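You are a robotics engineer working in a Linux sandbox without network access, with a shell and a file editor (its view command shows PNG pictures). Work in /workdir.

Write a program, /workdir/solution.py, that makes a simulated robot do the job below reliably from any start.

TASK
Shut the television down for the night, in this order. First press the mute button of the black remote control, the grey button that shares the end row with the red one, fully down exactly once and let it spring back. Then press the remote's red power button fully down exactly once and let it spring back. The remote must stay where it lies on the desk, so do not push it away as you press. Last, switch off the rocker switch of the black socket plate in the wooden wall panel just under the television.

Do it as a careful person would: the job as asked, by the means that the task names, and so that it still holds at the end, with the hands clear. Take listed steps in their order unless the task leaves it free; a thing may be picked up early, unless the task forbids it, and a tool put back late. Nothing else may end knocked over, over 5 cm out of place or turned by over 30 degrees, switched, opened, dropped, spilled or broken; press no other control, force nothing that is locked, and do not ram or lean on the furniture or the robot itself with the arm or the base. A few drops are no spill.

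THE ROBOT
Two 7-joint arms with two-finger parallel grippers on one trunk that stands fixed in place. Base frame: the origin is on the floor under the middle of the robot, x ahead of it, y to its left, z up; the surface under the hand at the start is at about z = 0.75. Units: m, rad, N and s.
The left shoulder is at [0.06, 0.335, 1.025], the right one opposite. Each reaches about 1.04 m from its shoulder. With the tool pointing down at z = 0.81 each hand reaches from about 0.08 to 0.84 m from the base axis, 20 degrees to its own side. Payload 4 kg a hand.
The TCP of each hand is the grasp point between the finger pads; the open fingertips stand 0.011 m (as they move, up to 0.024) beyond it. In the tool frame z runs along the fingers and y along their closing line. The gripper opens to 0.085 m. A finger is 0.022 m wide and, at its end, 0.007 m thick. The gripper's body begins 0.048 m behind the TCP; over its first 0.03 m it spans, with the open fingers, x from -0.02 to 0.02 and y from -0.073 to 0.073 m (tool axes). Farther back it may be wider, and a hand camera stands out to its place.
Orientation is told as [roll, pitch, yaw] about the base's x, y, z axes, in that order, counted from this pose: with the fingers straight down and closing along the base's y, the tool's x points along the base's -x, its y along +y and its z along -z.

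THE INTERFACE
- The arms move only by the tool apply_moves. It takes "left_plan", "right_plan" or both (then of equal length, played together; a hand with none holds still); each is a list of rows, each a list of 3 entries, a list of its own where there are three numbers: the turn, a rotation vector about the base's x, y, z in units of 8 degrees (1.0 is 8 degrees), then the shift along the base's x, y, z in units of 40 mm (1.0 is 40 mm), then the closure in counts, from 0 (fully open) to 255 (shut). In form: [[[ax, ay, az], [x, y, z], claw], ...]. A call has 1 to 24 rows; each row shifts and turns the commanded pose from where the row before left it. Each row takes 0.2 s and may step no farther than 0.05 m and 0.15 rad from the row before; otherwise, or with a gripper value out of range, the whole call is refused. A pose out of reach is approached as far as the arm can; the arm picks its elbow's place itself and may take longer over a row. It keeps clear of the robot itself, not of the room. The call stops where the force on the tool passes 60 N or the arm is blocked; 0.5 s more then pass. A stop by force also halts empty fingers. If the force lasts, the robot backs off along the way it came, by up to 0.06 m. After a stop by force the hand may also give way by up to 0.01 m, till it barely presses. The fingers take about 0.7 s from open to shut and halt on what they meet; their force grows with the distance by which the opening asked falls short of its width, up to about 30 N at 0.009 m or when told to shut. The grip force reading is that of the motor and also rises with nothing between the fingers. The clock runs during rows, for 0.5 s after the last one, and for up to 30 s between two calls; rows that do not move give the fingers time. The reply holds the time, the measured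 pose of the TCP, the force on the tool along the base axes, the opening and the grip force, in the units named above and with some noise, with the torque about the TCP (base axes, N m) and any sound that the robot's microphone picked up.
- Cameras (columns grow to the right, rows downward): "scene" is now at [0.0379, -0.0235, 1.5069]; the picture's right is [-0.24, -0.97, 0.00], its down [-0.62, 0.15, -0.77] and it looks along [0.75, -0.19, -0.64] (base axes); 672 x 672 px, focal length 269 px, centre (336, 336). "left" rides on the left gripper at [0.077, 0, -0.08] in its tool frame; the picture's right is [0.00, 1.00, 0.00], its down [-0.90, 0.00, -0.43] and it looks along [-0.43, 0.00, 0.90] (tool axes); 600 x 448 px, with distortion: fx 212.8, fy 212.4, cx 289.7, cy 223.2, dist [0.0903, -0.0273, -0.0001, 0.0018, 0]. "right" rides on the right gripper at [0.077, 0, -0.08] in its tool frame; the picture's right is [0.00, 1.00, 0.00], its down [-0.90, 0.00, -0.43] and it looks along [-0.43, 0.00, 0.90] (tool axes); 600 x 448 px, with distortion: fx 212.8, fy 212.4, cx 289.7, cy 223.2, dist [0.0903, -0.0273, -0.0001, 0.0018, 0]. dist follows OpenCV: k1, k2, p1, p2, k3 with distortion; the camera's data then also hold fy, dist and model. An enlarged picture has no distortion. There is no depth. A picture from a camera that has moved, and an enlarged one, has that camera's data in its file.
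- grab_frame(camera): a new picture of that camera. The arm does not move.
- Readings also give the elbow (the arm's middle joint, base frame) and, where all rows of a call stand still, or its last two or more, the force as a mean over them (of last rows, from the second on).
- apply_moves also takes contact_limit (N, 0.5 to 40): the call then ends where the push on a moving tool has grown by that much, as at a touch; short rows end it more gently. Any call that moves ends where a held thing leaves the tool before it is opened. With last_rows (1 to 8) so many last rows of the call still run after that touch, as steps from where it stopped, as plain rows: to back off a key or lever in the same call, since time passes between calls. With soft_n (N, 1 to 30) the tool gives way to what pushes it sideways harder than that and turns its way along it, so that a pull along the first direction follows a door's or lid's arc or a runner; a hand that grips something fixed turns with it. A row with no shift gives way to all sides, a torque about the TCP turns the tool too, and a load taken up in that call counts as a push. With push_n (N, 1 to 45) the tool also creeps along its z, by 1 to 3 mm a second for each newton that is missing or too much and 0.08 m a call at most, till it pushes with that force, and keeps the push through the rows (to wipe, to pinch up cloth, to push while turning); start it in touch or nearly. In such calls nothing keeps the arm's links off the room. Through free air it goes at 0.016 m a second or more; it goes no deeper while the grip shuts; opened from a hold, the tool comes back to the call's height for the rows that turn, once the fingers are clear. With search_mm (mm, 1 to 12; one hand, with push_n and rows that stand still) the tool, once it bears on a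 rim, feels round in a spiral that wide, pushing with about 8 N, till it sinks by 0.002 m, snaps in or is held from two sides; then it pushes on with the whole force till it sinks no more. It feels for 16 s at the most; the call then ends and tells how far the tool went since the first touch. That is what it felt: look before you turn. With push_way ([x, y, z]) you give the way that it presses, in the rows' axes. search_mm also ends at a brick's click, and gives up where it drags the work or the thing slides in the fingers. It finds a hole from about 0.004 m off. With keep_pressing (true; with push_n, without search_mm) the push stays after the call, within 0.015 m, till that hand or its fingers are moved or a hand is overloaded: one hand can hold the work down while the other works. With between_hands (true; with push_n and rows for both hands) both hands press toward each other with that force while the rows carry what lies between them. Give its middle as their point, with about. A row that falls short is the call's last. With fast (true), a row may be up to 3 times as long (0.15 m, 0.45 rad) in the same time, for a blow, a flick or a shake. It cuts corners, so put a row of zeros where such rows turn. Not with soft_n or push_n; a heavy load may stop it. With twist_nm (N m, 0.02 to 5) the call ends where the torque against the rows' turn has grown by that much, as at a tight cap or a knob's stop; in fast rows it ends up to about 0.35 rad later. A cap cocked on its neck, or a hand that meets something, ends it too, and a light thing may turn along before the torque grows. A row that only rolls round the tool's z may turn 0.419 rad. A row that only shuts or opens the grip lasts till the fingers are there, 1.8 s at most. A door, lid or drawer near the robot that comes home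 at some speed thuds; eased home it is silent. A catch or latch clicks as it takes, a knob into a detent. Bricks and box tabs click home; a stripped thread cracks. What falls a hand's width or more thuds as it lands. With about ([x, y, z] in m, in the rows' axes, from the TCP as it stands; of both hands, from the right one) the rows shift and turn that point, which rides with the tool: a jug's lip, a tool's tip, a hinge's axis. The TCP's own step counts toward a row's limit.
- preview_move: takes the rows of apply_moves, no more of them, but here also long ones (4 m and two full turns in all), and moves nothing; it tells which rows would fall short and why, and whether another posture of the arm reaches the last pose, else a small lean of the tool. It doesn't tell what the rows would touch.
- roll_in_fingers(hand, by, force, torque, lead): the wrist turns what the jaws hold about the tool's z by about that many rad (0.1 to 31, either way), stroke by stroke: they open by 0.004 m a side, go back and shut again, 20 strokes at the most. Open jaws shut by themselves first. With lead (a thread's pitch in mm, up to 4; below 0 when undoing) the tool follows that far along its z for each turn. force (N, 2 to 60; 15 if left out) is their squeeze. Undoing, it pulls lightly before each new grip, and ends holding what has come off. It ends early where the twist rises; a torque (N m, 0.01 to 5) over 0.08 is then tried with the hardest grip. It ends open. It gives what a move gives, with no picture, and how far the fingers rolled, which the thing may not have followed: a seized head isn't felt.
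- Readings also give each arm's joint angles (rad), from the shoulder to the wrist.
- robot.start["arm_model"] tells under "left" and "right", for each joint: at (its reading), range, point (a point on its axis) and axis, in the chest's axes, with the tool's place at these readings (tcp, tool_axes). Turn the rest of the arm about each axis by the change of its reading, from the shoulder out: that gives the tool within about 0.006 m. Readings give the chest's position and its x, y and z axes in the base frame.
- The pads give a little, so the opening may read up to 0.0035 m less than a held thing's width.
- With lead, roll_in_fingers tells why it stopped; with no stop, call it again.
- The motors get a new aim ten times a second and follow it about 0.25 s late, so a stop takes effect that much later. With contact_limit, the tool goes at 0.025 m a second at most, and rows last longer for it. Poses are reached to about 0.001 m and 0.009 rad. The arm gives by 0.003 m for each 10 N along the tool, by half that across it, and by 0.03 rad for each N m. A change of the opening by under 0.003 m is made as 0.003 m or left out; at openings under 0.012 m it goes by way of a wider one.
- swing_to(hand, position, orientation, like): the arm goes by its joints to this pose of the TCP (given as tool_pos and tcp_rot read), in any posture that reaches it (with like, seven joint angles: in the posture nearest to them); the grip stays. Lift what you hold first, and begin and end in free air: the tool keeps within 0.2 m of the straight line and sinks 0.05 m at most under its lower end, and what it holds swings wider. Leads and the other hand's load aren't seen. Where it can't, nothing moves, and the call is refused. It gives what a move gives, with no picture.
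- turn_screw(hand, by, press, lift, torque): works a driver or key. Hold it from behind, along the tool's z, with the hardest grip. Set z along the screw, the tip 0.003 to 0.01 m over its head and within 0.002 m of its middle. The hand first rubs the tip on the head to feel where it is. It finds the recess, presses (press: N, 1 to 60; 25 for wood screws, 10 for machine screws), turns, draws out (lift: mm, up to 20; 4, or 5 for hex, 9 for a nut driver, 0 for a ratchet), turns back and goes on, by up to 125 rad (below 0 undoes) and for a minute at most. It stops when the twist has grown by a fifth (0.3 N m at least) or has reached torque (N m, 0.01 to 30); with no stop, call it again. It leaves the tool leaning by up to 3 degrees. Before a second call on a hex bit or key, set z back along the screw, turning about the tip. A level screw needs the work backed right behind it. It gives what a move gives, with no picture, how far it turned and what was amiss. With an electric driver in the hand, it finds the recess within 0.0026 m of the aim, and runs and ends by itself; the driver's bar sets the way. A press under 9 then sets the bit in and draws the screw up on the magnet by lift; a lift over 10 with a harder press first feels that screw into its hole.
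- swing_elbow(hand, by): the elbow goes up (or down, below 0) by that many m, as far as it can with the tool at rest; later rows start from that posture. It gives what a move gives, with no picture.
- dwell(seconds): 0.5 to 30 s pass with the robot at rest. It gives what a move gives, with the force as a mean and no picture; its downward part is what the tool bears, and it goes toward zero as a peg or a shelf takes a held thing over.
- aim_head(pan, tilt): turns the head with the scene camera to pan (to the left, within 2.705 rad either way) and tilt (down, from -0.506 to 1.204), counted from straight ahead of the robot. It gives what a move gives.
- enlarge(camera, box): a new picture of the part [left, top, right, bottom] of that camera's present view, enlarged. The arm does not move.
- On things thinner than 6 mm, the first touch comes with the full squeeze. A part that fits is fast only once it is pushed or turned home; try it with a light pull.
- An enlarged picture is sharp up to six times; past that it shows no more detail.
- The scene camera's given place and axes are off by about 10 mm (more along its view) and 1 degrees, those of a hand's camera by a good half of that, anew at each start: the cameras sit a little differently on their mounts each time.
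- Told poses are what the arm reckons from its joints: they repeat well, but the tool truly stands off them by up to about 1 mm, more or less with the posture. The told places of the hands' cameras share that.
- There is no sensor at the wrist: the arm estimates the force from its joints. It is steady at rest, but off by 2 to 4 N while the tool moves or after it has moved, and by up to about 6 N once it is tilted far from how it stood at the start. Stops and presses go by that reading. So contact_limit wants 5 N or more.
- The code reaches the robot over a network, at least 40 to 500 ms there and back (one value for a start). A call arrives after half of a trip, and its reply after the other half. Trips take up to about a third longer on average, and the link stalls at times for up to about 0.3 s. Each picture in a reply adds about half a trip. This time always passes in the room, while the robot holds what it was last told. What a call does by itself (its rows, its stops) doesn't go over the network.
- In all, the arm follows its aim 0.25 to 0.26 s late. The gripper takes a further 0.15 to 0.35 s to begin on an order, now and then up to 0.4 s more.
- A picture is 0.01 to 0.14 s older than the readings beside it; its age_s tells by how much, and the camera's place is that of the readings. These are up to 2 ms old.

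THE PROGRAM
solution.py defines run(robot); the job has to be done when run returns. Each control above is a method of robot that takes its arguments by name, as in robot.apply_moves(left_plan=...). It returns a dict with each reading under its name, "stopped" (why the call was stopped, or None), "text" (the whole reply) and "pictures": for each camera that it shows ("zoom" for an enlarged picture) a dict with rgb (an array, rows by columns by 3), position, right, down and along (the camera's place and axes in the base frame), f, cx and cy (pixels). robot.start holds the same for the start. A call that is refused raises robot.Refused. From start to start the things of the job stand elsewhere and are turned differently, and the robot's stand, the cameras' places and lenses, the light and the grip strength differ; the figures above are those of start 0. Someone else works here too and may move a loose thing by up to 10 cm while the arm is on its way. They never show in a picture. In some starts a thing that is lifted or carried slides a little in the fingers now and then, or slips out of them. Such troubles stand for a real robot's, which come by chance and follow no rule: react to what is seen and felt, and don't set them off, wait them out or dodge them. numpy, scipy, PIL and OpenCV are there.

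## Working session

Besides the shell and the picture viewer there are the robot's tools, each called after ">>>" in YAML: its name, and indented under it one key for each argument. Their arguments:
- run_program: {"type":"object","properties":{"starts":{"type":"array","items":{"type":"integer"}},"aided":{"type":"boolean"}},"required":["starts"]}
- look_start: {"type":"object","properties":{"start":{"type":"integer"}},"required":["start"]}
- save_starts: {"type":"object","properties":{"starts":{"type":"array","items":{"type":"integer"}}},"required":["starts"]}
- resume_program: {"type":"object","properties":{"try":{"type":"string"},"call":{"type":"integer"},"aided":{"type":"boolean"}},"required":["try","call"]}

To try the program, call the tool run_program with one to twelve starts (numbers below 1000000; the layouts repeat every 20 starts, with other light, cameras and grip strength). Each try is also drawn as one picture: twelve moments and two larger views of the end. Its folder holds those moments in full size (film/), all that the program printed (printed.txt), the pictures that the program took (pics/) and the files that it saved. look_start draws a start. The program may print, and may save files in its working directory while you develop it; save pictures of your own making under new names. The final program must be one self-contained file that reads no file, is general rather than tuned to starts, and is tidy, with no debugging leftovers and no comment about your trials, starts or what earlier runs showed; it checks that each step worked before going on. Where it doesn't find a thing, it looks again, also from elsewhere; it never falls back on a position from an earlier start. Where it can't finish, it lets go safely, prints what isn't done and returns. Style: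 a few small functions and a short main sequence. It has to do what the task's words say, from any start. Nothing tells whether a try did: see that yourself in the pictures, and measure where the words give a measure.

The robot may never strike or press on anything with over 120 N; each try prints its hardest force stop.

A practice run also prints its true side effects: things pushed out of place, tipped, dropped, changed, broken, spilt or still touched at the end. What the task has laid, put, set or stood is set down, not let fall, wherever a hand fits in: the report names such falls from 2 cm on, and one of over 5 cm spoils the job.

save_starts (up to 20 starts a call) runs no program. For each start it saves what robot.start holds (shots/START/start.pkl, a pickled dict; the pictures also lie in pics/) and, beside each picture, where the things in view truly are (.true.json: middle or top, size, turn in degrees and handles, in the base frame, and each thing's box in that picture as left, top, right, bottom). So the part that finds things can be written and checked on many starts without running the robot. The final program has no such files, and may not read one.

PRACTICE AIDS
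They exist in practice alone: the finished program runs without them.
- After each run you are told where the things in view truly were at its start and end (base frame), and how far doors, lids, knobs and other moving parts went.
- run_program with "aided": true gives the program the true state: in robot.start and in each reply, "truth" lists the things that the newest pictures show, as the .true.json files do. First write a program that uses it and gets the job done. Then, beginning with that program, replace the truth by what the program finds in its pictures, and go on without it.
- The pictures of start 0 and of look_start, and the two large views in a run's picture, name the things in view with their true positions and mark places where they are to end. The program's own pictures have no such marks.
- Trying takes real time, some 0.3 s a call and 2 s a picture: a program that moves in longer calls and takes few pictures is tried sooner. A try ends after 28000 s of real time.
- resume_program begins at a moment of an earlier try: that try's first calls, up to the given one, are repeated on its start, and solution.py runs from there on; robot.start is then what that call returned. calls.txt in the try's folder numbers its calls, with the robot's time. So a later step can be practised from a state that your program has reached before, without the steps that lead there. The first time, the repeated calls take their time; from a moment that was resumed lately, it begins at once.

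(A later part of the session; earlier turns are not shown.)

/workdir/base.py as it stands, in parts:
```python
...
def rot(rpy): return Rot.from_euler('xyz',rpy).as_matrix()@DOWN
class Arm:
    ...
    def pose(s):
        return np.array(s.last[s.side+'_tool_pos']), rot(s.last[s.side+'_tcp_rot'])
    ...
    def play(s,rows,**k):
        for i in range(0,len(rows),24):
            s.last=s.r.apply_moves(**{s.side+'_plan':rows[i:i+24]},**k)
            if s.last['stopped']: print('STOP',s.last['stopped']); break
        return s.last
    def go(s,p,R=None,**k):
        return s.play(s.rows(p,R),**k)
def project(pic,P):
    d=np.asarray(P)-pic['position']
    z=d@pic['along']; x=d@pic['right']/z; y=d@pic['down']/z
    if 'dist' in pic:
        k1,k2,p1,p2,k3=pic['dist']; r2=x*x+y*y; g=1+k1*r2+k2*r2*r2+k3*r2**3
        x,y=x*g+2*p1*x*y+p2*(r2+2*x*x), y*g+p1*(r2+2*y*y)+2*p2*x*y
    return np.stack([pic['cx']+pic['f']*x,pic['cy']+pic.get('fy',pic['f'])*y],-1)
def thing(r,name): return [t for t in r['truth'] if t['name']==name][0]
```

>>> run_program:
  starts: [1]
  aided: true

```text
start 1: the program ran to its end; ended at 14 s after 17 calls; force stops 0; side effects: none; picture: runs/002_start1/film.png
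truly, at the start (base frame, m): remote mute button middle [0.369, 0.069, 0.769], slid to -0.0 (shut 0.0, open 0.002); remote power button middle [0.366, 0.044, 0.769], slid to -0.0 (shut 0.0, open 0.002); spare socket switch middle [0.941, -0.203, 0.814], turned to 14.0 degrees (shut 0.0, open 14.0); television remote middle [0.431, 0.049, 0.759], turned 83.0 degrees; spray trigger middle [0.636, 0.27, 0.917], turned to -0.0 degrees (shut 0.0, open 20.0); remote channel down button middle [0.465, 0.058, 0.769], slid to -0.0 (shut 0.0, open 0.002); remote channel up button middle [0.448, 0.06, 0.769], slid to -0.0 (shut 0.0, open 0.002); mug middle [0.56, -0.195, 0.792], turned -125.0 degrees; remote volume down button middle [0.462, 0.033, 0.769], slid to -0.0 (shut 0.0, open 0.002); remote volume up button middle [0.445, 0.035, 0.769], slid to -0.0 (shut 0.0, open 0.002); remote number zero button middle [0.426, 0.05, 0.769], slid to -0.0 (shut 0.0, open 0.002); remote number nine button middle [0.414, 0.064, 0.769], slid to -0.0 (shut 0.0, open 0.002); spray bottle middle [0.615, 0.264, 0.853], turned -165.0 degrees; remote number eight button middle [0.412, 0.051, 0.769], slid to -0.0 (shut 0.0, open 0.002); remote number six button middle [0.4, 0.065, 0.769], slid to -0.0 (shut 0.0, open 0.002); remote number seven button middle [0.411, 0.039, 0.769], slid to -0.0 (shut 0.0, open 0.002)
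truly, at the end (base frame, m): remote mute button middle [0.369, 0.069, 0.769], slid to -0.0 (shut 0.0, open 0.002); remote power button middle [0.366, 0.044, 0.769], slid to -0.0 (shut 0.0, open 0.002); spare socket switch middle [0.941, -0.203, 0.814], turned to 14.0 degrees (shut 0.0, open 14.0); television remote middle [0.431, 0.049, 0.759], turned 83.0 degrees; mug middle [0.56, -0.195, 0.792], turned -125.0 degrees; mug middle [0.6, -0.335, 0.792], turned -140.0 degrees; teaspoon middle [0.5, -0.395, 0.757], turned 94.0 degrees; sugar pot middle [0.725, -0.295, 0.771], turned -90.0 degrees; teaspoon middle [0.455, -0.4, 0.757], turned 98.0 degrees; lid middle [0.835, -0.37, 0.96], turned -80.0 degrees; coaster middle [0.33, -0.37, 0.753], turned -78.0 degrees; still water bottle middle [0.835, -0.37, 0.856], turned -80.0 degrees; remote volume down button middle [0.462, 0.033, 0.769], slid to -0.0 (shut 0.0, open 0.002); instant coffee pot middle [0.725, -0.405, 0.771], turned -90.0 degrees; remote volume up button middle [0.445, 0.035, 0.769], slid to -0.0 (shut 0.0, open 0.002); remote channel down button middle [0.465, 0.058, 0.769], slid to -0.0 (shut 0.0, open 0.002)
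truly, parts that move: remote mute button slides from 0 (shut) to 2 (open) mm: -0 at the start, -0 to -0 on the way, -0 at the end; remote power button slides from 0 (shut) to 2 (open) mm: -0 at the start, -0 to -0 on the way, -0 at the end; spare socket switch turns from 0 (shut) to 14 (open) degrees: 14 at the start, 14 to 14 on the way, 14 at the end; spray trigger turns from 0 (shut) to 20 (open) degrees: -0 at the start, -0 to -0 on the way, -0 at the end; remote channel down button slides from 0 (shut) to 2 (open) mm: -0 at the start, -0 to -0 on the way, -0 at the end; remote channel up button slides from 0 (shut) to 2 (open) mm: -0 at the start, -0 to -0 on the way, -0 at the end; remote volume down button slides from 0 (shut) to 2 (open) mm: -0 at the start, -0 to -0 on the way, -0 at the end; remote volume up button slides from 0 (shut) to 2 (open) mm: -0 at the start, -0 to -0 on the way, -0 at the end
orque', 'right_width', 'right_finger_force', 'right_joint angles', 'right_elbow', "left joints allow a turn about the tool's z of", 'chest position', 'chest axes', 'head pan, tilt', 'truth', 'pictures']) dict_keys([])
{'position': array([0.3938, 0.0488, 0.9595]), 'right': array([-0.0038,  1.    , -0.0028]), 'down': array([0.9035, 0.0047, 0.4285]), 'along': array([ 4.285e-01, -8.000e-04, -9.035e-01]), 'f': 484.3, 'cx': 299.8, 'cy': 273.6, 'age_s': 0.095, 'rgb': (447, 600, 3)}
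clock: 5.7
left_tool_pos: [0.3689, 0.0689, 0.8158]
left_tcp_rot: [0.0, -0.005, -0.005]
left_ft_force: [-1.3, -1.1, -0.2]
left_wrist_torque: [0.06, -0.19, -0.06]
left_width: 0.0
left_finger_force: 21.9
left_joint angles: [0.391, 0.607, -0.44, 1.96, 0.414, 0.658, 2.054]
left_elbow: [0.2818, 0.245, 1.3721]
right_tool_pos: [0.4949, -0.2247, 0.9886]
right_tcp_rot: [0.002, 0.0, -0.002]
right_ft_force: [-0.3, -0.1, -0.5]
right_wrist_torque: [-0.01, -0.03, 0.0]
right_width: 0.0851
right_finger_force: 0.0
right_joint angles: [-0.311, 0.515, -0.848, 1.553, 0.398, 1.255, 2.543]
right_elbow: [0.2511, -0.3989, 1.3932]
left joints allow a turn about the tool's z of: [1.745, -6.283]
chest position: [-0.0001, -0.0, 1.0248]
chest axes: [[1.0, 0.0, 0.0001], [0.0, 1.0, 0.0], [-0.0001, 0.0, 1.0]]
head pan, tilt: [0.12, 0.822]
left hand would fall short: row 3, 4, 5, 6, 7 (row 3: the arm would meet the other arm; short by 0.016 m and 0.0 rad; no clear posture reaches the last pose from here; it does with the tool turned by [-0.367, 0.0, -0.367] rad about the base axes)
clock: 12.2
left_tool_pos: [0.6488, -0.1506, 0.976]
left_tcp_rot: [-0.077, -0.78, -0.058]
left_ft_force: [-39.8, 17.7, 20.2]
left_wrist_torque: [-1.63, 0.09, -3.31]
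left_width: 0.0
left_finger_force: 22.4
left_joint angles: [0.749, 0.792, -0.241, 1.215, 1.037, 0.763, 1.719]
left_elbow: [0.2821, 0.131, 1.3209]
left hand out of reach, approached as far as the arm can: row 3 (row 3: the arm would meet the other arm; short by 0.016 m and 0.0 rad)
right_tool_pos: [0.5109, -0.2446, 0.979]
right_tcp_rot: [-0.019, 0.054, -0.113]
right_ft_force: [41.9, -15.8, -18.6]
right_wrist_torque: [-0.31, 2.97, -2.74]
right_width: 0.0823
right_finger_force: 0.0
right_joint angles: [-0.293, 0.578, -0.794, 1.473, 0.403, 1.319, 2.487]
right_elbow: [0.2739, -0.4018, 1.3799]
left joints allow a turn about the tool's z of: [1.396, -1.571]
chest position: [-0.0, -0.0, 1.0248]
chest axes: [[1.0, 0.0, 0.0], [0.0, 1.0, 0.0], [0.0, 0.0, 1.0]]
head pan, tilt: [0.12, 0.822]
```

```bash
cd /workdir; ls runs/002_start1 runs/002_start1/pics; head -c 1500 runs/002_start1/printed.txt; cat runs/002_start1/calls.txt | cut -c1-150
cat > mont.py <<'E'
import sys,numpy as np
from PIL import Image
out,cols,w,g=sys.argv[1],int(sys.argv[2]),int(sys.argv[3]),float(sys.argv[4])
ims=[Image.open(f).convert('RGB') for f in sys.argv[5:]]
ims=[i.resize((w,int(i.height*w/i.width)),Image.LANCZOS) for i in ims]
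rows=[ims[i:i+cols] for i in range(0,len(ims),cols)]
H=sum(max(i.height for i in r) for r in rows)
im=Image.new('RGB',(w*cols,H));y=0
for r in rows:
    for k,i in enumerate(r): im.paste(i,(k*w,y))
    y+=max(i.height for i in r)
Image.fromarray(((np.array(im)/255.)**g*255).astype('uint8')).save(out)
E
python3 mont.py pics/a.png 3 560 0.6 $(ls runs/002_start1/pics/*.png | grep -v 000_ | head -9)
```

```text
runs/002_start1:
calls.txt
film
film.png
pics
printed.txt
solution.py

runs/002_start1/pics:
000_left.json
000_left.png
000_right.json
000_right.png
000_scene.json
000_scene.png
001_zoom.json
001_zoom.png
002_zoom.json
002_zoom.png
003_zoom.json
003_zoom.png
005_left.json
005_left.png
006_zoom.json
006_zoom.png
009_left.json
009_left.png
010_zoom.json
010_zoom.png
016_left.json
016_left.png
017_zoom.json
017_zoom.png
018_scene.json
018_scene.png
019_right.json
019_right.png
{'position': array([0.0332, 0.0108, 1.4948]), 'right': array([ 0.1202, -0.9927,  0.    ]), 'down': array([-0.7274, -0.0881, -0.6805]), 'along': array([ 0.6756,  0.0818, -0.7327]), 'f': 2082.3, 'cx': 312.0, 'cy': -198.0, 'age_s': 0.097, 'rgb': (672, 672, 3)}
{'position': array([0.0332, 0.0108, 1.4948]), 'right': array([ 0.1202, -0.9927,  0.    ]), 'down': array([-0.7274, -0.0881, -0.6805]), 'along': array([ 0.6756,  0.0818, -0.7327]), 'f': 2082.3, 'cx': -270.0, 'cy': 678.0, 'age_s': 0.127, 'rgb': (672, 672, 3)}
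{'position': array([0.0332, 0.0108, 1.4948]), 'right': array([ 0.1202, -0.9927,  0.    ]), 'down': array([-0.7274, -0.0881, -0.6805]), 'along': array([ 0.6756,  0.0818, -0.7327]), 'f': 897.0, 'cx': 75.0, 'cy': 483.3, 'age_s': 0.1, 'rgb': (672, 672, 3)}
2.58 times; it has an f, cx and cy of its own
clock: 3.3
left_tool_pos: [0.4703, 0.0494, 0.8788]
left_tcp_rot: [-0.003, 0.002, 0.004]
left_ft_force: [-0.2, -0.5, -1.3]
left_wrist_torque: [0.1, -0.12, 0.05]
left_width: 0.0
left_finger_force: 22.3
left_joint angles: [0.304, 0.665, -0.476, 1.566, 0.34, 0.995, 2.258]
left_elbow: [0.3082, 0.2589, 1.358]
right_tool_pos: [0.4949, -0.2248, 0.9887]
right_tcp_rot: [0.002, 0.0, -0.002]
right_ft_force: [0.0, -0.2, 0.0]
right_wrist_torque: [0.01, 0.01, 0.0]
right_width: 0.0851
right_finger_force: 0.1
right_joint angles: [-0.311, 0.513, -0.848, 1.553, 0.398, 1.253, 2.543]
right_elbow: [0.251, -0.3989, 1.3941]
left joints allow a turn about the tool's z of: [1.396, -6.283]
chest positio1 0.2 s enlarge
2 0.6 s enlarge
3 1.1 s enlarge
4 3.3 s apply_moves
5 3.5 s grab_frame
6 4.0 s enlarge
7 5.7 s apply_moves
8 6.0 s grab_frame
9 6.4 s enlarge
10 8.1 s apply_moves
11 10.6 s apply_moves
12 10.9 s preview_move
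13 12.2 s apply_moves
14 12.5 s grab_frame
15 12.9 s enlarge
16 13.3 s grab_frame
17 13.7 s grab_frame
```

View /workdir/pics/a.png

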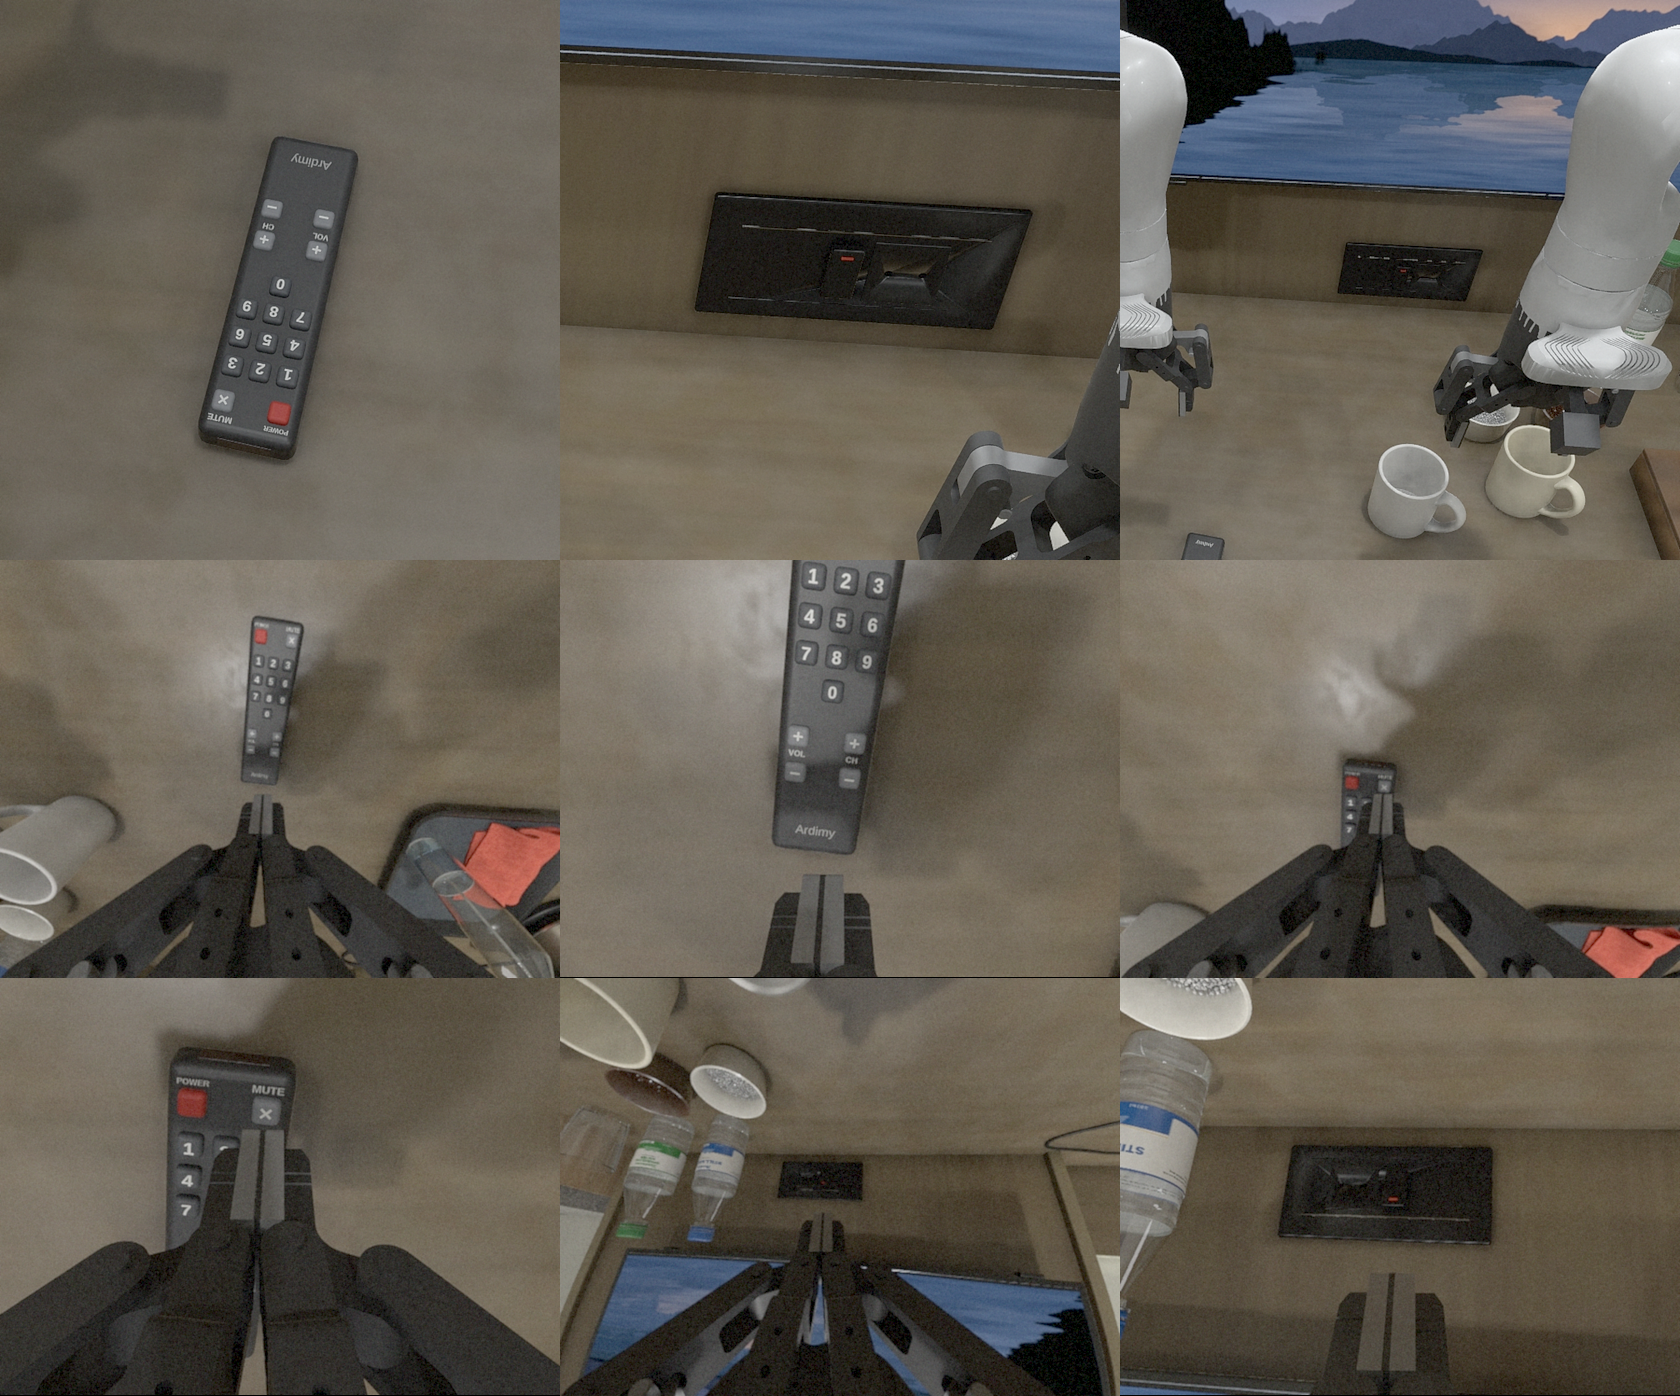

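```bash
cd /workdir; cat > ex1.py <<'E'
from base import *
import json
from PIL import Image
def load(f):
    d=json.load(open(f+'.json'))
    for k in ('position','right','down','along'): d[k]=np.array(d[k])
    d['rgb']=np.array(Image.open(f+'.png').convert('RGB')); return d
def rect(pic,o,ex,ey,hw,hh,res):
    u=np.arange(-hw,hw+res/2,res); v=np.arange(-hh,hh+res/2,res)
    P=np.array(o)+u[None,:,None]*np.array(ex)+v[:,None,None]*np.array(ey)
    m=project(pic,P).astype('f4')
    return cv2.remap(pic['rgb'],m[...,0],m[...,1],cv2.INTER_CUBIC)
def save(im,f,g=0.6): Image.fromarray(((im/255.)**g*255).astype('uint8')).save(f)
if __name__=='__main__':
    a=rect(load('runs/002_start1/pics/002_zoom'),[0.941,-0.203,0.814],[0,-1,0],[0,0,-1],0.11,0.08,0.00025)
    b=rect(load('runs/002_start1/pics/017_zoom'),[0.941,-0.203,0.814],[0,-1,0],[0,0,-1],0.11,0.08,0.00025)
    save(np.hstack([a,b]),'pics/a.png',0.5)
E
python3 ex1.py
```

```text
(no output)
```

View /workdir/pics/a.png

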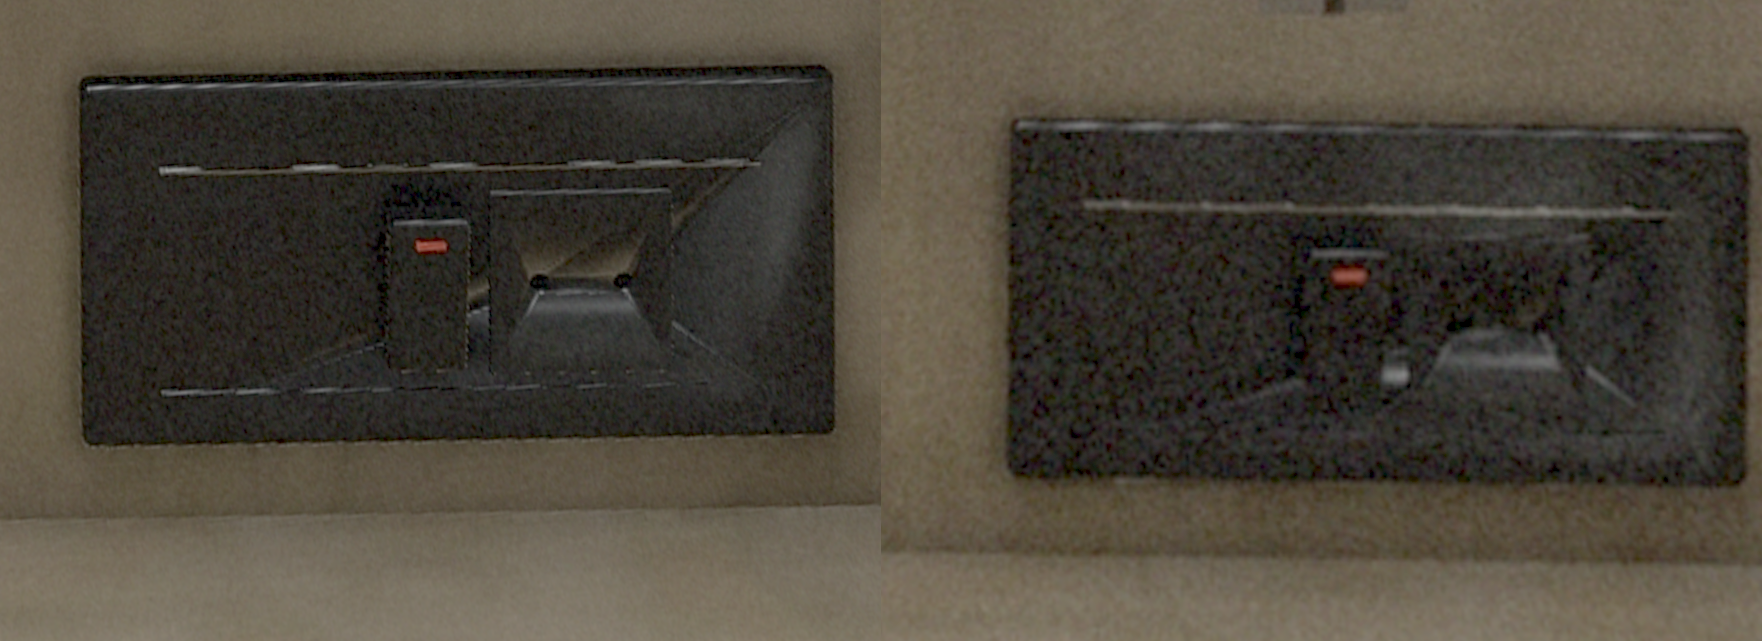

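```bash
cd /workdir; cat > model.py <<'E'
import json,glob,numpy as np,collections
D=collections.defaultdict(list)
for f in glob.glob('shots/*/pics/000_scene.true.json'):
    T={}
    for c in ('scene','left','right'):
        for t in json.load(open(f.replace('scene',c)))['things']: T[t['name']]=t
    r=T['television remote'];a=np.radians(r['yaw']);R=np.array([[np.cos(a),-np.sin(a)],[np.sin(a),np.cos(a)]])
    for n,t in T.items():
        if n.startswith('remote'): D[n].append(R.T@(np.array(t['centre'][:2])-r['centre'][:2]))
for n,v in sorted(D.items()): print(n,len(v),np.round(np.mean(v,0)*1000,1),np.round(np.std(v,0)*1000,1))
E
python3 model.py
cat base.py > solution.py; cat >> solution.py <<'E'
def brief(r,side):
    keep=[l for l in r['text'].split('\n') if not any(l.startswith(k) for k in ('left_','right_','chest','head','left joints','right joints'))]
    print(' | '.join(keep), r[side+'_tool_pos'], r[side+'_tcp_rot'], r[side+'_ft_force'], 'stopped=',r['stopped'])
def run(robot):
    s=robot.start
    rem=thing(s,'television remote'); sw=thing(s,'spare socket switch'); mute=thing(s,'remote mute button'); power=thing(s,'remote power button')
    L,R=Arm(robot,'left'),Arm(robot,'right')
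    for a,sg in ((L,1),(R,-1)):
        a.grip=255
        p=a.pose()[0]; a.go([p[0]-0.04,p[1],1.08],rot([0,0,0])); brief(a.go([0.3,0.45*sg,1.08],rot([0,0,0])),a.side)
    robot.aim_head(pan=0,tilt=0.7)
    robot.grab_frame(camera='scene')
    a=L
    yaw=np.radians(rem['yaw']); ey=np.array([-np.sin(yaw),np.cos(yaw),0]); ex=np.array([np.cos(yaw),np.sin(yaw),0])
    Rt=rot([0,0,yaw-np.pi/2])
    for k,b in enumerate((mute,power)):
        m=np.array(b['handles'][0])+ey*0.005
        if k==0: a.go(m+[0,0,0.25],Rt)
        a.go(m+[0,0,0.035],Rt); brief(a.go(m+[0,0,0.035],Rt),'left')
        if k==0:
            for i in range(16):
                r=a.play([[[0,0,0],[0,0,-0.025],255]]+[[[0,0,0],[0,0,0],255]]*2); brief(r,'left')
                if i>6:
                    t=robot.grab_frame(camera='left'); print('   ',[(x['name'],x['now']) for x in t['truth'] if 'mute' in x['name']])
                if r['left_ft_force'][2]>9: break
            brief(a.go(m+[0,0,0.035],Rt),'left')
        else:
            r=a.play([[[0,0,0],[0,0,-0.025],255]]*24,contact_limit=8); brief(r,'left'); print(r.keys())
            brief(robot.dwell(seconds=0.5),'left')
            brief(a.go(m+[0,0,0.035],Rt),'left')
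        robot.grab_frame(camera='scene')
    a.go(m+[0,0,0.3]); a.go([0.3,0.45,1.08],rot([0,0,0]))
    a=R
    w=np.array(sw['centre'])
    Rt=rot([0,-np.radians(50),0])
    edge=Rt@np.array([-0.011,0,0.02])
    tgt=w+[0,0,0.012]-edge
    brief(a.go([0.7,w[1],1.05],Rt),'right')
    brief(a.go(tgt+[-0.06,0,0.02],Rt),'right')
    r=robot.grab_frame(camera='right'); u,v=project(r['pictures']['right'],w);h=90
    robot.enlarge(camera='right',box=[int(u-h),int(v-h*.75),int(u+h),int(v+h*.75)])
    robot.grab_frame(camera='scene')
    brief(a.go(tgt+[-0.02,0,0],Rt),'right')
    for i in range(24):
        r=a.play([[[0,0,0],[0.025,0,0],255]]+[[[0,0,0],[0,0,0],255]]*2); 
        if i>5:
            brief(r,'right')
        if r['right_ft_force'][0]<-12: break
    robot.grab_frame(camera='scene')
    brief(a.go(tgt+[-0.06,0,0.02],Rt),'right')
    robot.enlarge(camera='right',box=[int(u-h),int(v-h*.75),int(u+h),int(v+h*.75)])
    brief(a.go([0.7,w[1],1.05],Rt),'right')
E
```

```text
remote channel down button 11 [ 12.6 -33.4] [0.3 0.5]
remote channel up button 10 [ 12.6 -16.4] [0.4 0.6]
remote mute button 18 [12.4 63.6] [0.5 0.5]
remote number eight button 9 [-0.1 18.5] [0.3 0.5]
remote number five button 5 [ 0.  32.7] [0.6 0.5]
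remote number four button 7 [-12.6  32.8] [0.2 0.5]
remote number nine button 7 [12.6 18.5] [0.4 0.5]
remote number one button 5 [-12.4  46.6] [0.6 0.6]
remote number seven button 10 [-12.4  18.6] [0.3 0.5]
remote number six button 8 [12.5 32.6] [0.5 0.6]
remote number three button 6 [12.6 46.8] [0.5 0.4]
remote number two button 6 [-0.2 46.7] [0.6 0.4]
remote number zero button 10 [0.  4.5] [0.3 0.4]
remote power button 16 [-12.6  63.7] [0.4 0.5]
remote volume down button 11 [-12.5 -33.3] [0.3 0.5]
remote volume up button 11 [-12.5 -16.3] [0.3 0.4]
```

>>> run_program:
  starts: [1]
  aided: true

```text
start 1: the program ran to its end; ended at 104 s after 75 calls; force stops 0; side effects: none; picture: runs/003_start1/film.png
truly, at the start (base frame, m): remote mute button middle [0.369, 0.069, 0.769], slid to -0.0 (shut 0.0, open 0.002); remote power button middle [0.366, 0.044, 0.769], slid to -0.0 (shut 0.0, open 0.002); spare socket switch middle [0.941, -0.203, 0.814], turned to 14.0 degrees (shut 0.0, open 14.0); television remote middle [0.431, 0.049, 0.759], turned 83.0 degrees; spray trigger middle [0.636, 0.27, 0.917], turned to -0.0 degrees (shut 0.0, open 20.0); remote channel down button middle [0.465, 0.058, 0.769], slid to -0.0 (shut 0.0, open 0.002); remote channel up button middle [0.448, 0.06, 0.769], slid to -0.0 (shut 0.0, open 0.002); mug middle [0.56, -0.195, 0.792], turned -125.0 degrees; remote volume down button middle [0.462, 0.033, 0.769], slid to -0.0 (shut 0.0, open 0.002); remote volume up button middle [0.445, 0.035, 0.769], slid to -0.0 (shut 0.0, open 0.002); remote number zero button middle [0.426, 0.05, 0.769], slid to -0.0 (shut 0.0, open 0.002); remote number nine button middle [0.414, 0.064, 0.769], slid to -0.0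 (shut 0.0, open 0.002); spray bottle middle [0.615, 0.264, 0.853], turned -165.0 degrees; remote number eight button middle [0.412, 0.051, 0.769], slid to -0.0 (shut 0.0, open 0.002); remote number six button middle [0.4, 0.065, 0.769], slid to -0.0 (shut 0.0, open 0.002); remote number seven button middle [0.411, 0.039, 0.769], slid to -0.0 (shut 0.0, open 0.002)
truly, at the end (base frame, m): remote power button middle [0.366, 0.045, 0.769], slid to -0.0 (shut 0.0, open 0.002); spare socket switch middle [0.941, -0.203, 0.814], turned to -0.0 degrees (shut 0.0, open 14.0); television remote middle [0.43, 0.05, 0.759], turned 83.0 degrees; lid middle [0.835, -0.37, 0.96], turned -80.0 degrees; mug middle [0.56, -0.195, 0.792], turned -125.0 degrees; sugar pot middle [0.725, -0.295, 0.771], turned -90.0 degrees; still water bottle middle [0.835, -0.37, 0.856], turned -80.0 degrees; mug middle [0.6, -0.335, 0.792], turned -140.0 degrees; lid middle [0.83, -0.48, 0.96], turned -110.0 degrees; television power button middle [0.896, -0.467, 0.98], slid to -0.0 (shut 0.0, open 0.002); instant coffee pot middle [0.725, -0.405, 0.771], turned -90.0 degrees; sparkling water bottle middle [0.83, -0.48, 0.856], turned -110.0 degrees; teaspoon middle [0.5, -0.395, 0.757], turned 94.0 degrees; teaspoon middle [0.455, -0.4, 0.757], turned 98.0 degrees; remote channel down button middle [0.465, 0.058, 0.769], slid to -0.0 (shut 0.0, open 0.002)
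truly, parts that move: remote mute button slides from 0 (shut) to 2 (open) mm: -0 at the start, -0 to 2 on the way, -0 at the end; remote power button slides from 0 (shut) to 2 (open) mm: -0 at the start, -0 to 1.6 on the way, -0 at the end; spare socket switch turns from 0 (shut) to 14 (open) degrees: 14 at the start, -0 to 14 on the way, -0 at the end; spray trigger turns from 0 (shut) to 20 (open) degrees: -0 at the start, -0 to -0 on the way, -0 at the end; remote channel down button slides from 0 (shut) to 2 (open) mm: -0 at the start, -0 to -0 on the way, -0 at the end; remote channel up button slides from 0 (shut) to 2 (open) mm: -0 at the start, -0 to -0 on the way, -0 at the end; remote volume down button slides from 0 (shut) to 2 (open) mm: -0 at the start, -0 to -0 on the way, -0 at the end; remote volume up button slides from 0 (shut) to 2 (open) mm: -0 at the start, -0 to -0 on the way, -0 at the end
'left_tcp_rot', 'left_ft_force', 'left_wrist_torque', 'left_width', 'left_finger_force', 'left_joint angles', 'left_elbow', 'right_tool_pos', 'right_tcp_rot', 'right_ft_force', 'right_wrist_torque', 'right_width', 'right_finger_force', 'right_joint angles', 'right_elbow', "left joints allow a turn about the tool's z of", 'chest position', 'chest axes', 'head pan, tilt', 'heard', 'stopped in row 17 (left hand)', 'truth', 'pictures'])
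clock: 54.8 [0.3608, 0.0434, 0.7938] [0.003, 0.002, -0.117] [0.7, -0.6, 1.4] stopped= None
clock: 55.7 [0.3613, 0.0453, 0.8057] [-0.005, 0.0, -0.126] [0.1, -0.6, 0.1] stopped= None
clock: 65.5 [0.6999, -0.2034, 1.0498] [0.0, -0.864, -0.004] [3.6, 0.5, -0.3] stopped= None
clock: 68.4 [0.8589, -0.2018, 0.851] [-0.004, -0.876, 0.004] [3.5, 0.5, 0.0] stopped= None
clock: 70.8 [0.899, -0.2027, 0.8297] [-0.003, -0.875, 0.003] [1.7, -1.7, -0.2] stopped= None
clock: 80.5 [0.9056, -0.2033, 0.8295] [-0.004, -0.876, 0.004] [2.8, -0.1, 0.7] stopped= None
clock: 81.8 [0.9067, -0.2031, 0.8292] [-0.004, -0.876, 0.004] [2.7, 0.2, 0.1] stopped= None
clock: 83.2 [0.9076, -0.2033, 0.8294] [-0.004, -0.876, 0.004] [2.5, 0.6, 0.1] stopped= None
clock: 84.6 [0.9089, -0.2035, 0.8291] [-0.004, -0.876, 0.004] [2.9, 1.2, -0.2] stopped= None
clock: 85.9 [0.9095, -0.2032, 0.8295] [-0.004, -0.876, 0.004] [2.7, 1.0, -0.8] stopped= None
clock: 87.3 [0.9108, -0.2033, 0.8296] [-0.004, -0.876, 0.004] [2.2, 0.9, -0.6] stopped= None
clock: 88.7 [0.9118, -0.2033, 0.8295] [-0.004, -0.876, 0.004] [1.9, 0.7, -1.6] stopped= None
clock: 90.0 [0.912, -0.2034, 0.8296] [-0.004, -0.876, 0.004] [-0.5, 0.4, -1.1] stopped= None
clock: 91.4 | heard: click [0.9137, -0.2033, 0.8296] [-0.004, -0.876, 0.004] [2.5, 0.2, -2.0] stopped= None
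clock: 92.8 [0.9137, -0.2033, 0.8295] [-0.003, -0.874, 0.003] [-0.2, -0.2, -1.6] stopped= None
clock: 94.2 [0.9137, -0.2033, 0.8295] [-0.005, -0.874, 0.003] [-3.1, -0.7, -1.1] stopped= None
clock: 95.5 [0.9138, -0.2033, 0.8295] [-0.005, -0.873, 0.003] [-5.7, -1.1, -0.6] stopped= None
clock: 96.9 [0.9138, -0.2033, 0.8295] [-0.005, -0.873, 0.005] [-8.8, -1.4, 0.0] stopped= None
clock: 98.3 [0.9138, -0.2033, 0.8296] [-0.005, -0.871, 0.003] [-11.1, -2.1, 0.5] stopped= None
clock: 99.7 [0.9138, -0.2033, 0.8296] [-0.005, -0.871, 0.003] [-14.0, -2.3, 0.9] stopped= None
clock: 101.4 [0.8649, -0.2032, 0.8513] [-0.004, -0.878, 0.003] [2.6, -0.2, -1.7] stopped= None
clock: 104.0 [0.699, -0.2031, 1.0493] [0.01, -0.875, -0.005] [3.7, -0.3, -0.8] stopped= None
```

```bash
cd /workdir; head -32 runs/003_start1/printed.txt | cut -c1-400; ls runs/003_start1/pics/*.png | xargs -n1 basename | tr '\n' ' '; python3 mont.py pics/a.png 3 480 0.6 $(ls runs/003_start1/pics/*scene.png | tail -n +2) $(ls runs/003_start1/pics/*left.png | tail -1) $(ls runs/003_start1/pics/*right.png | tail -1) $(ls runs/003_start1/pics/*zoom.png)
```

```text
clock: 6.6 [0.3007, 0.4496, 1.0804] [-0.002, -0.003, -0.002] [0.1, -1.0, -1.1] stopped= None
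clock: 10.9 [0.3004, -0.4497, 1.08] [0.0, 0.002, 0.0] [3.0, 0.8, -1.1] stopped= None
clock: 18.7 [0.3643, 0.0689, 0.8058] [-0.006, 0.003, -0.128] [-0.5, -0.8, -0.8] stopped= None
clock: 20.1 [0.3639, 0.0689, 0.8043] [-0.006, 0.003, -0.128] [-0.9, -1.0, -0.5] stopped= None
clock: 21.5 [0.3641, 0.0689, 0.8034] [-0.006, 0.003, -0.128] [-0.8, -1.2, -0.4] stopped= None
clock: 22.8 [0.3638, 0.0689, 0.8024] [-0.006, 0.003, -0.128] [-0.7, -1.1, -0.7] stopped= None
clock: 24.2 [0.364, 0.0688, 0.8015] [-0.006, 0.003, -0.128] [-0.6, -1.3, -0.6] stopped= None
clock: 25.6 [0.3641, 0.0689, 0.8005] [-0.006, 0.003, -0.128] [-0.6, -1.5, -0.5] stopped= None
clock: 26.9 [0.3639, 0.0687, 0.7995] [-0.006, 0.003, -0.128] [-0.7, -1.5, -0.4] stopped= None
clock: 28.3 [0.3638, 0.0692, 0.7986] [-0.006, 0.003, -0.128] [-1.0, -1.3, -0.7] stopped= None
clock: 29.7 [0.364, 0.069, 0.7973] [-0.006, 0.003, -0.128] [-1.0, -1.3, -0.7] stopped= None
    [('remote mute button', -0.0)]
clock: 31.5 [0.3641, 0.069, 0.7966] [-0.006, 0.003, -0.128] [-0.9, -1.4, -0.6] stopped= None
    [('remote mute button', -0.0)]
clock: 33.3 [0.364, 0.0691, 0.7956] [-0.006, 0.003, -0.128] [-0.6, -1.4, -0.5] stopped= None
    [('remote mute button', -0.0)]
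clock: 35.1 [0.3642, 0.069, 0.795] [-0.006, 0.003, -0.128] [-0.2, -1.5, 0.8] stopped= None
    [('remote mute button', 0.0004)]
clock: 36.9 | heard: click [0.3641, 0.069, 0.7945] [-0.006, 0.003, -0.128] [-0.5, -1.4, 1.0] stopped= None
    [('remote mute button', 0.001)]
clock: 38.6 [0.3642, 0.069, 0.7938] [-0.006, 0.003, -0.128] [-0.6, -1.2, 1.4] stopped= None
    [('remote mute button', 0.0017)]
clock: 40.4 [0.3642, 0.0689, 0.7934] [-0.006, 0.003, -0.128] [-1.0, -0.7, 4.2] stopped= None
    [('remote mute button', 0.002)]
clock: 42.2 [0.3642, 0.0689, 0.7934] [-0.006, 0.003, -0.128] [-1.2, -0.6, 5.0] stopped= None
    [('remote mute button', 0.002)]
clock: 44.0 [0.3642, 0.0688, 0.7934] [-0.006, 0.002, -0.128] [-1.5, -0.2, 7.1] stopped= None
    [('remote mute button', 0.002)]
clock: 45.4 [0.3637, 0.0704, 0.802] [0.003, 0.003, -0.118] [-0.6, -0.8, -1.5] stopped= None
clock: 49.2 [0.3616, 0.0439, 0.8055] [0.002, 0.002, -0.117] [0.6, -0.2, -0.7] stopped= None
STOP stopped in row 17 (left hand): the force on the tool changed by as much as was asked; the commanded pose now lies on the row's line, as far along as the tool got
clock: 53.5 | heard: click | stopped in row 17 (left hand): the force on the tool changed by as much as was asked; the commanded pose now lies on the row's line, as far along as the tool got [0.3608, 0.0434, 0.7938] [0.003, 0.002, -0.117] [0.6, -0.6, 1.6] stopped= stopped in row 17 (left hand): the force on the tool changed by as much as was asked; the commanded pose now lies on the row's line, as
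000_left.png 000_right.png 000_scene.png 008_scene.png 023_left.png 025_left.png 027_left.png 030_left.png 032_left.png 035_left.png 037_left.png 039_left.png 042_left.png 044_scene.png 051_scene.png 058_right.png 059_zoom.png 060_scene.png 088_scene.png 090_zoom.png 
```

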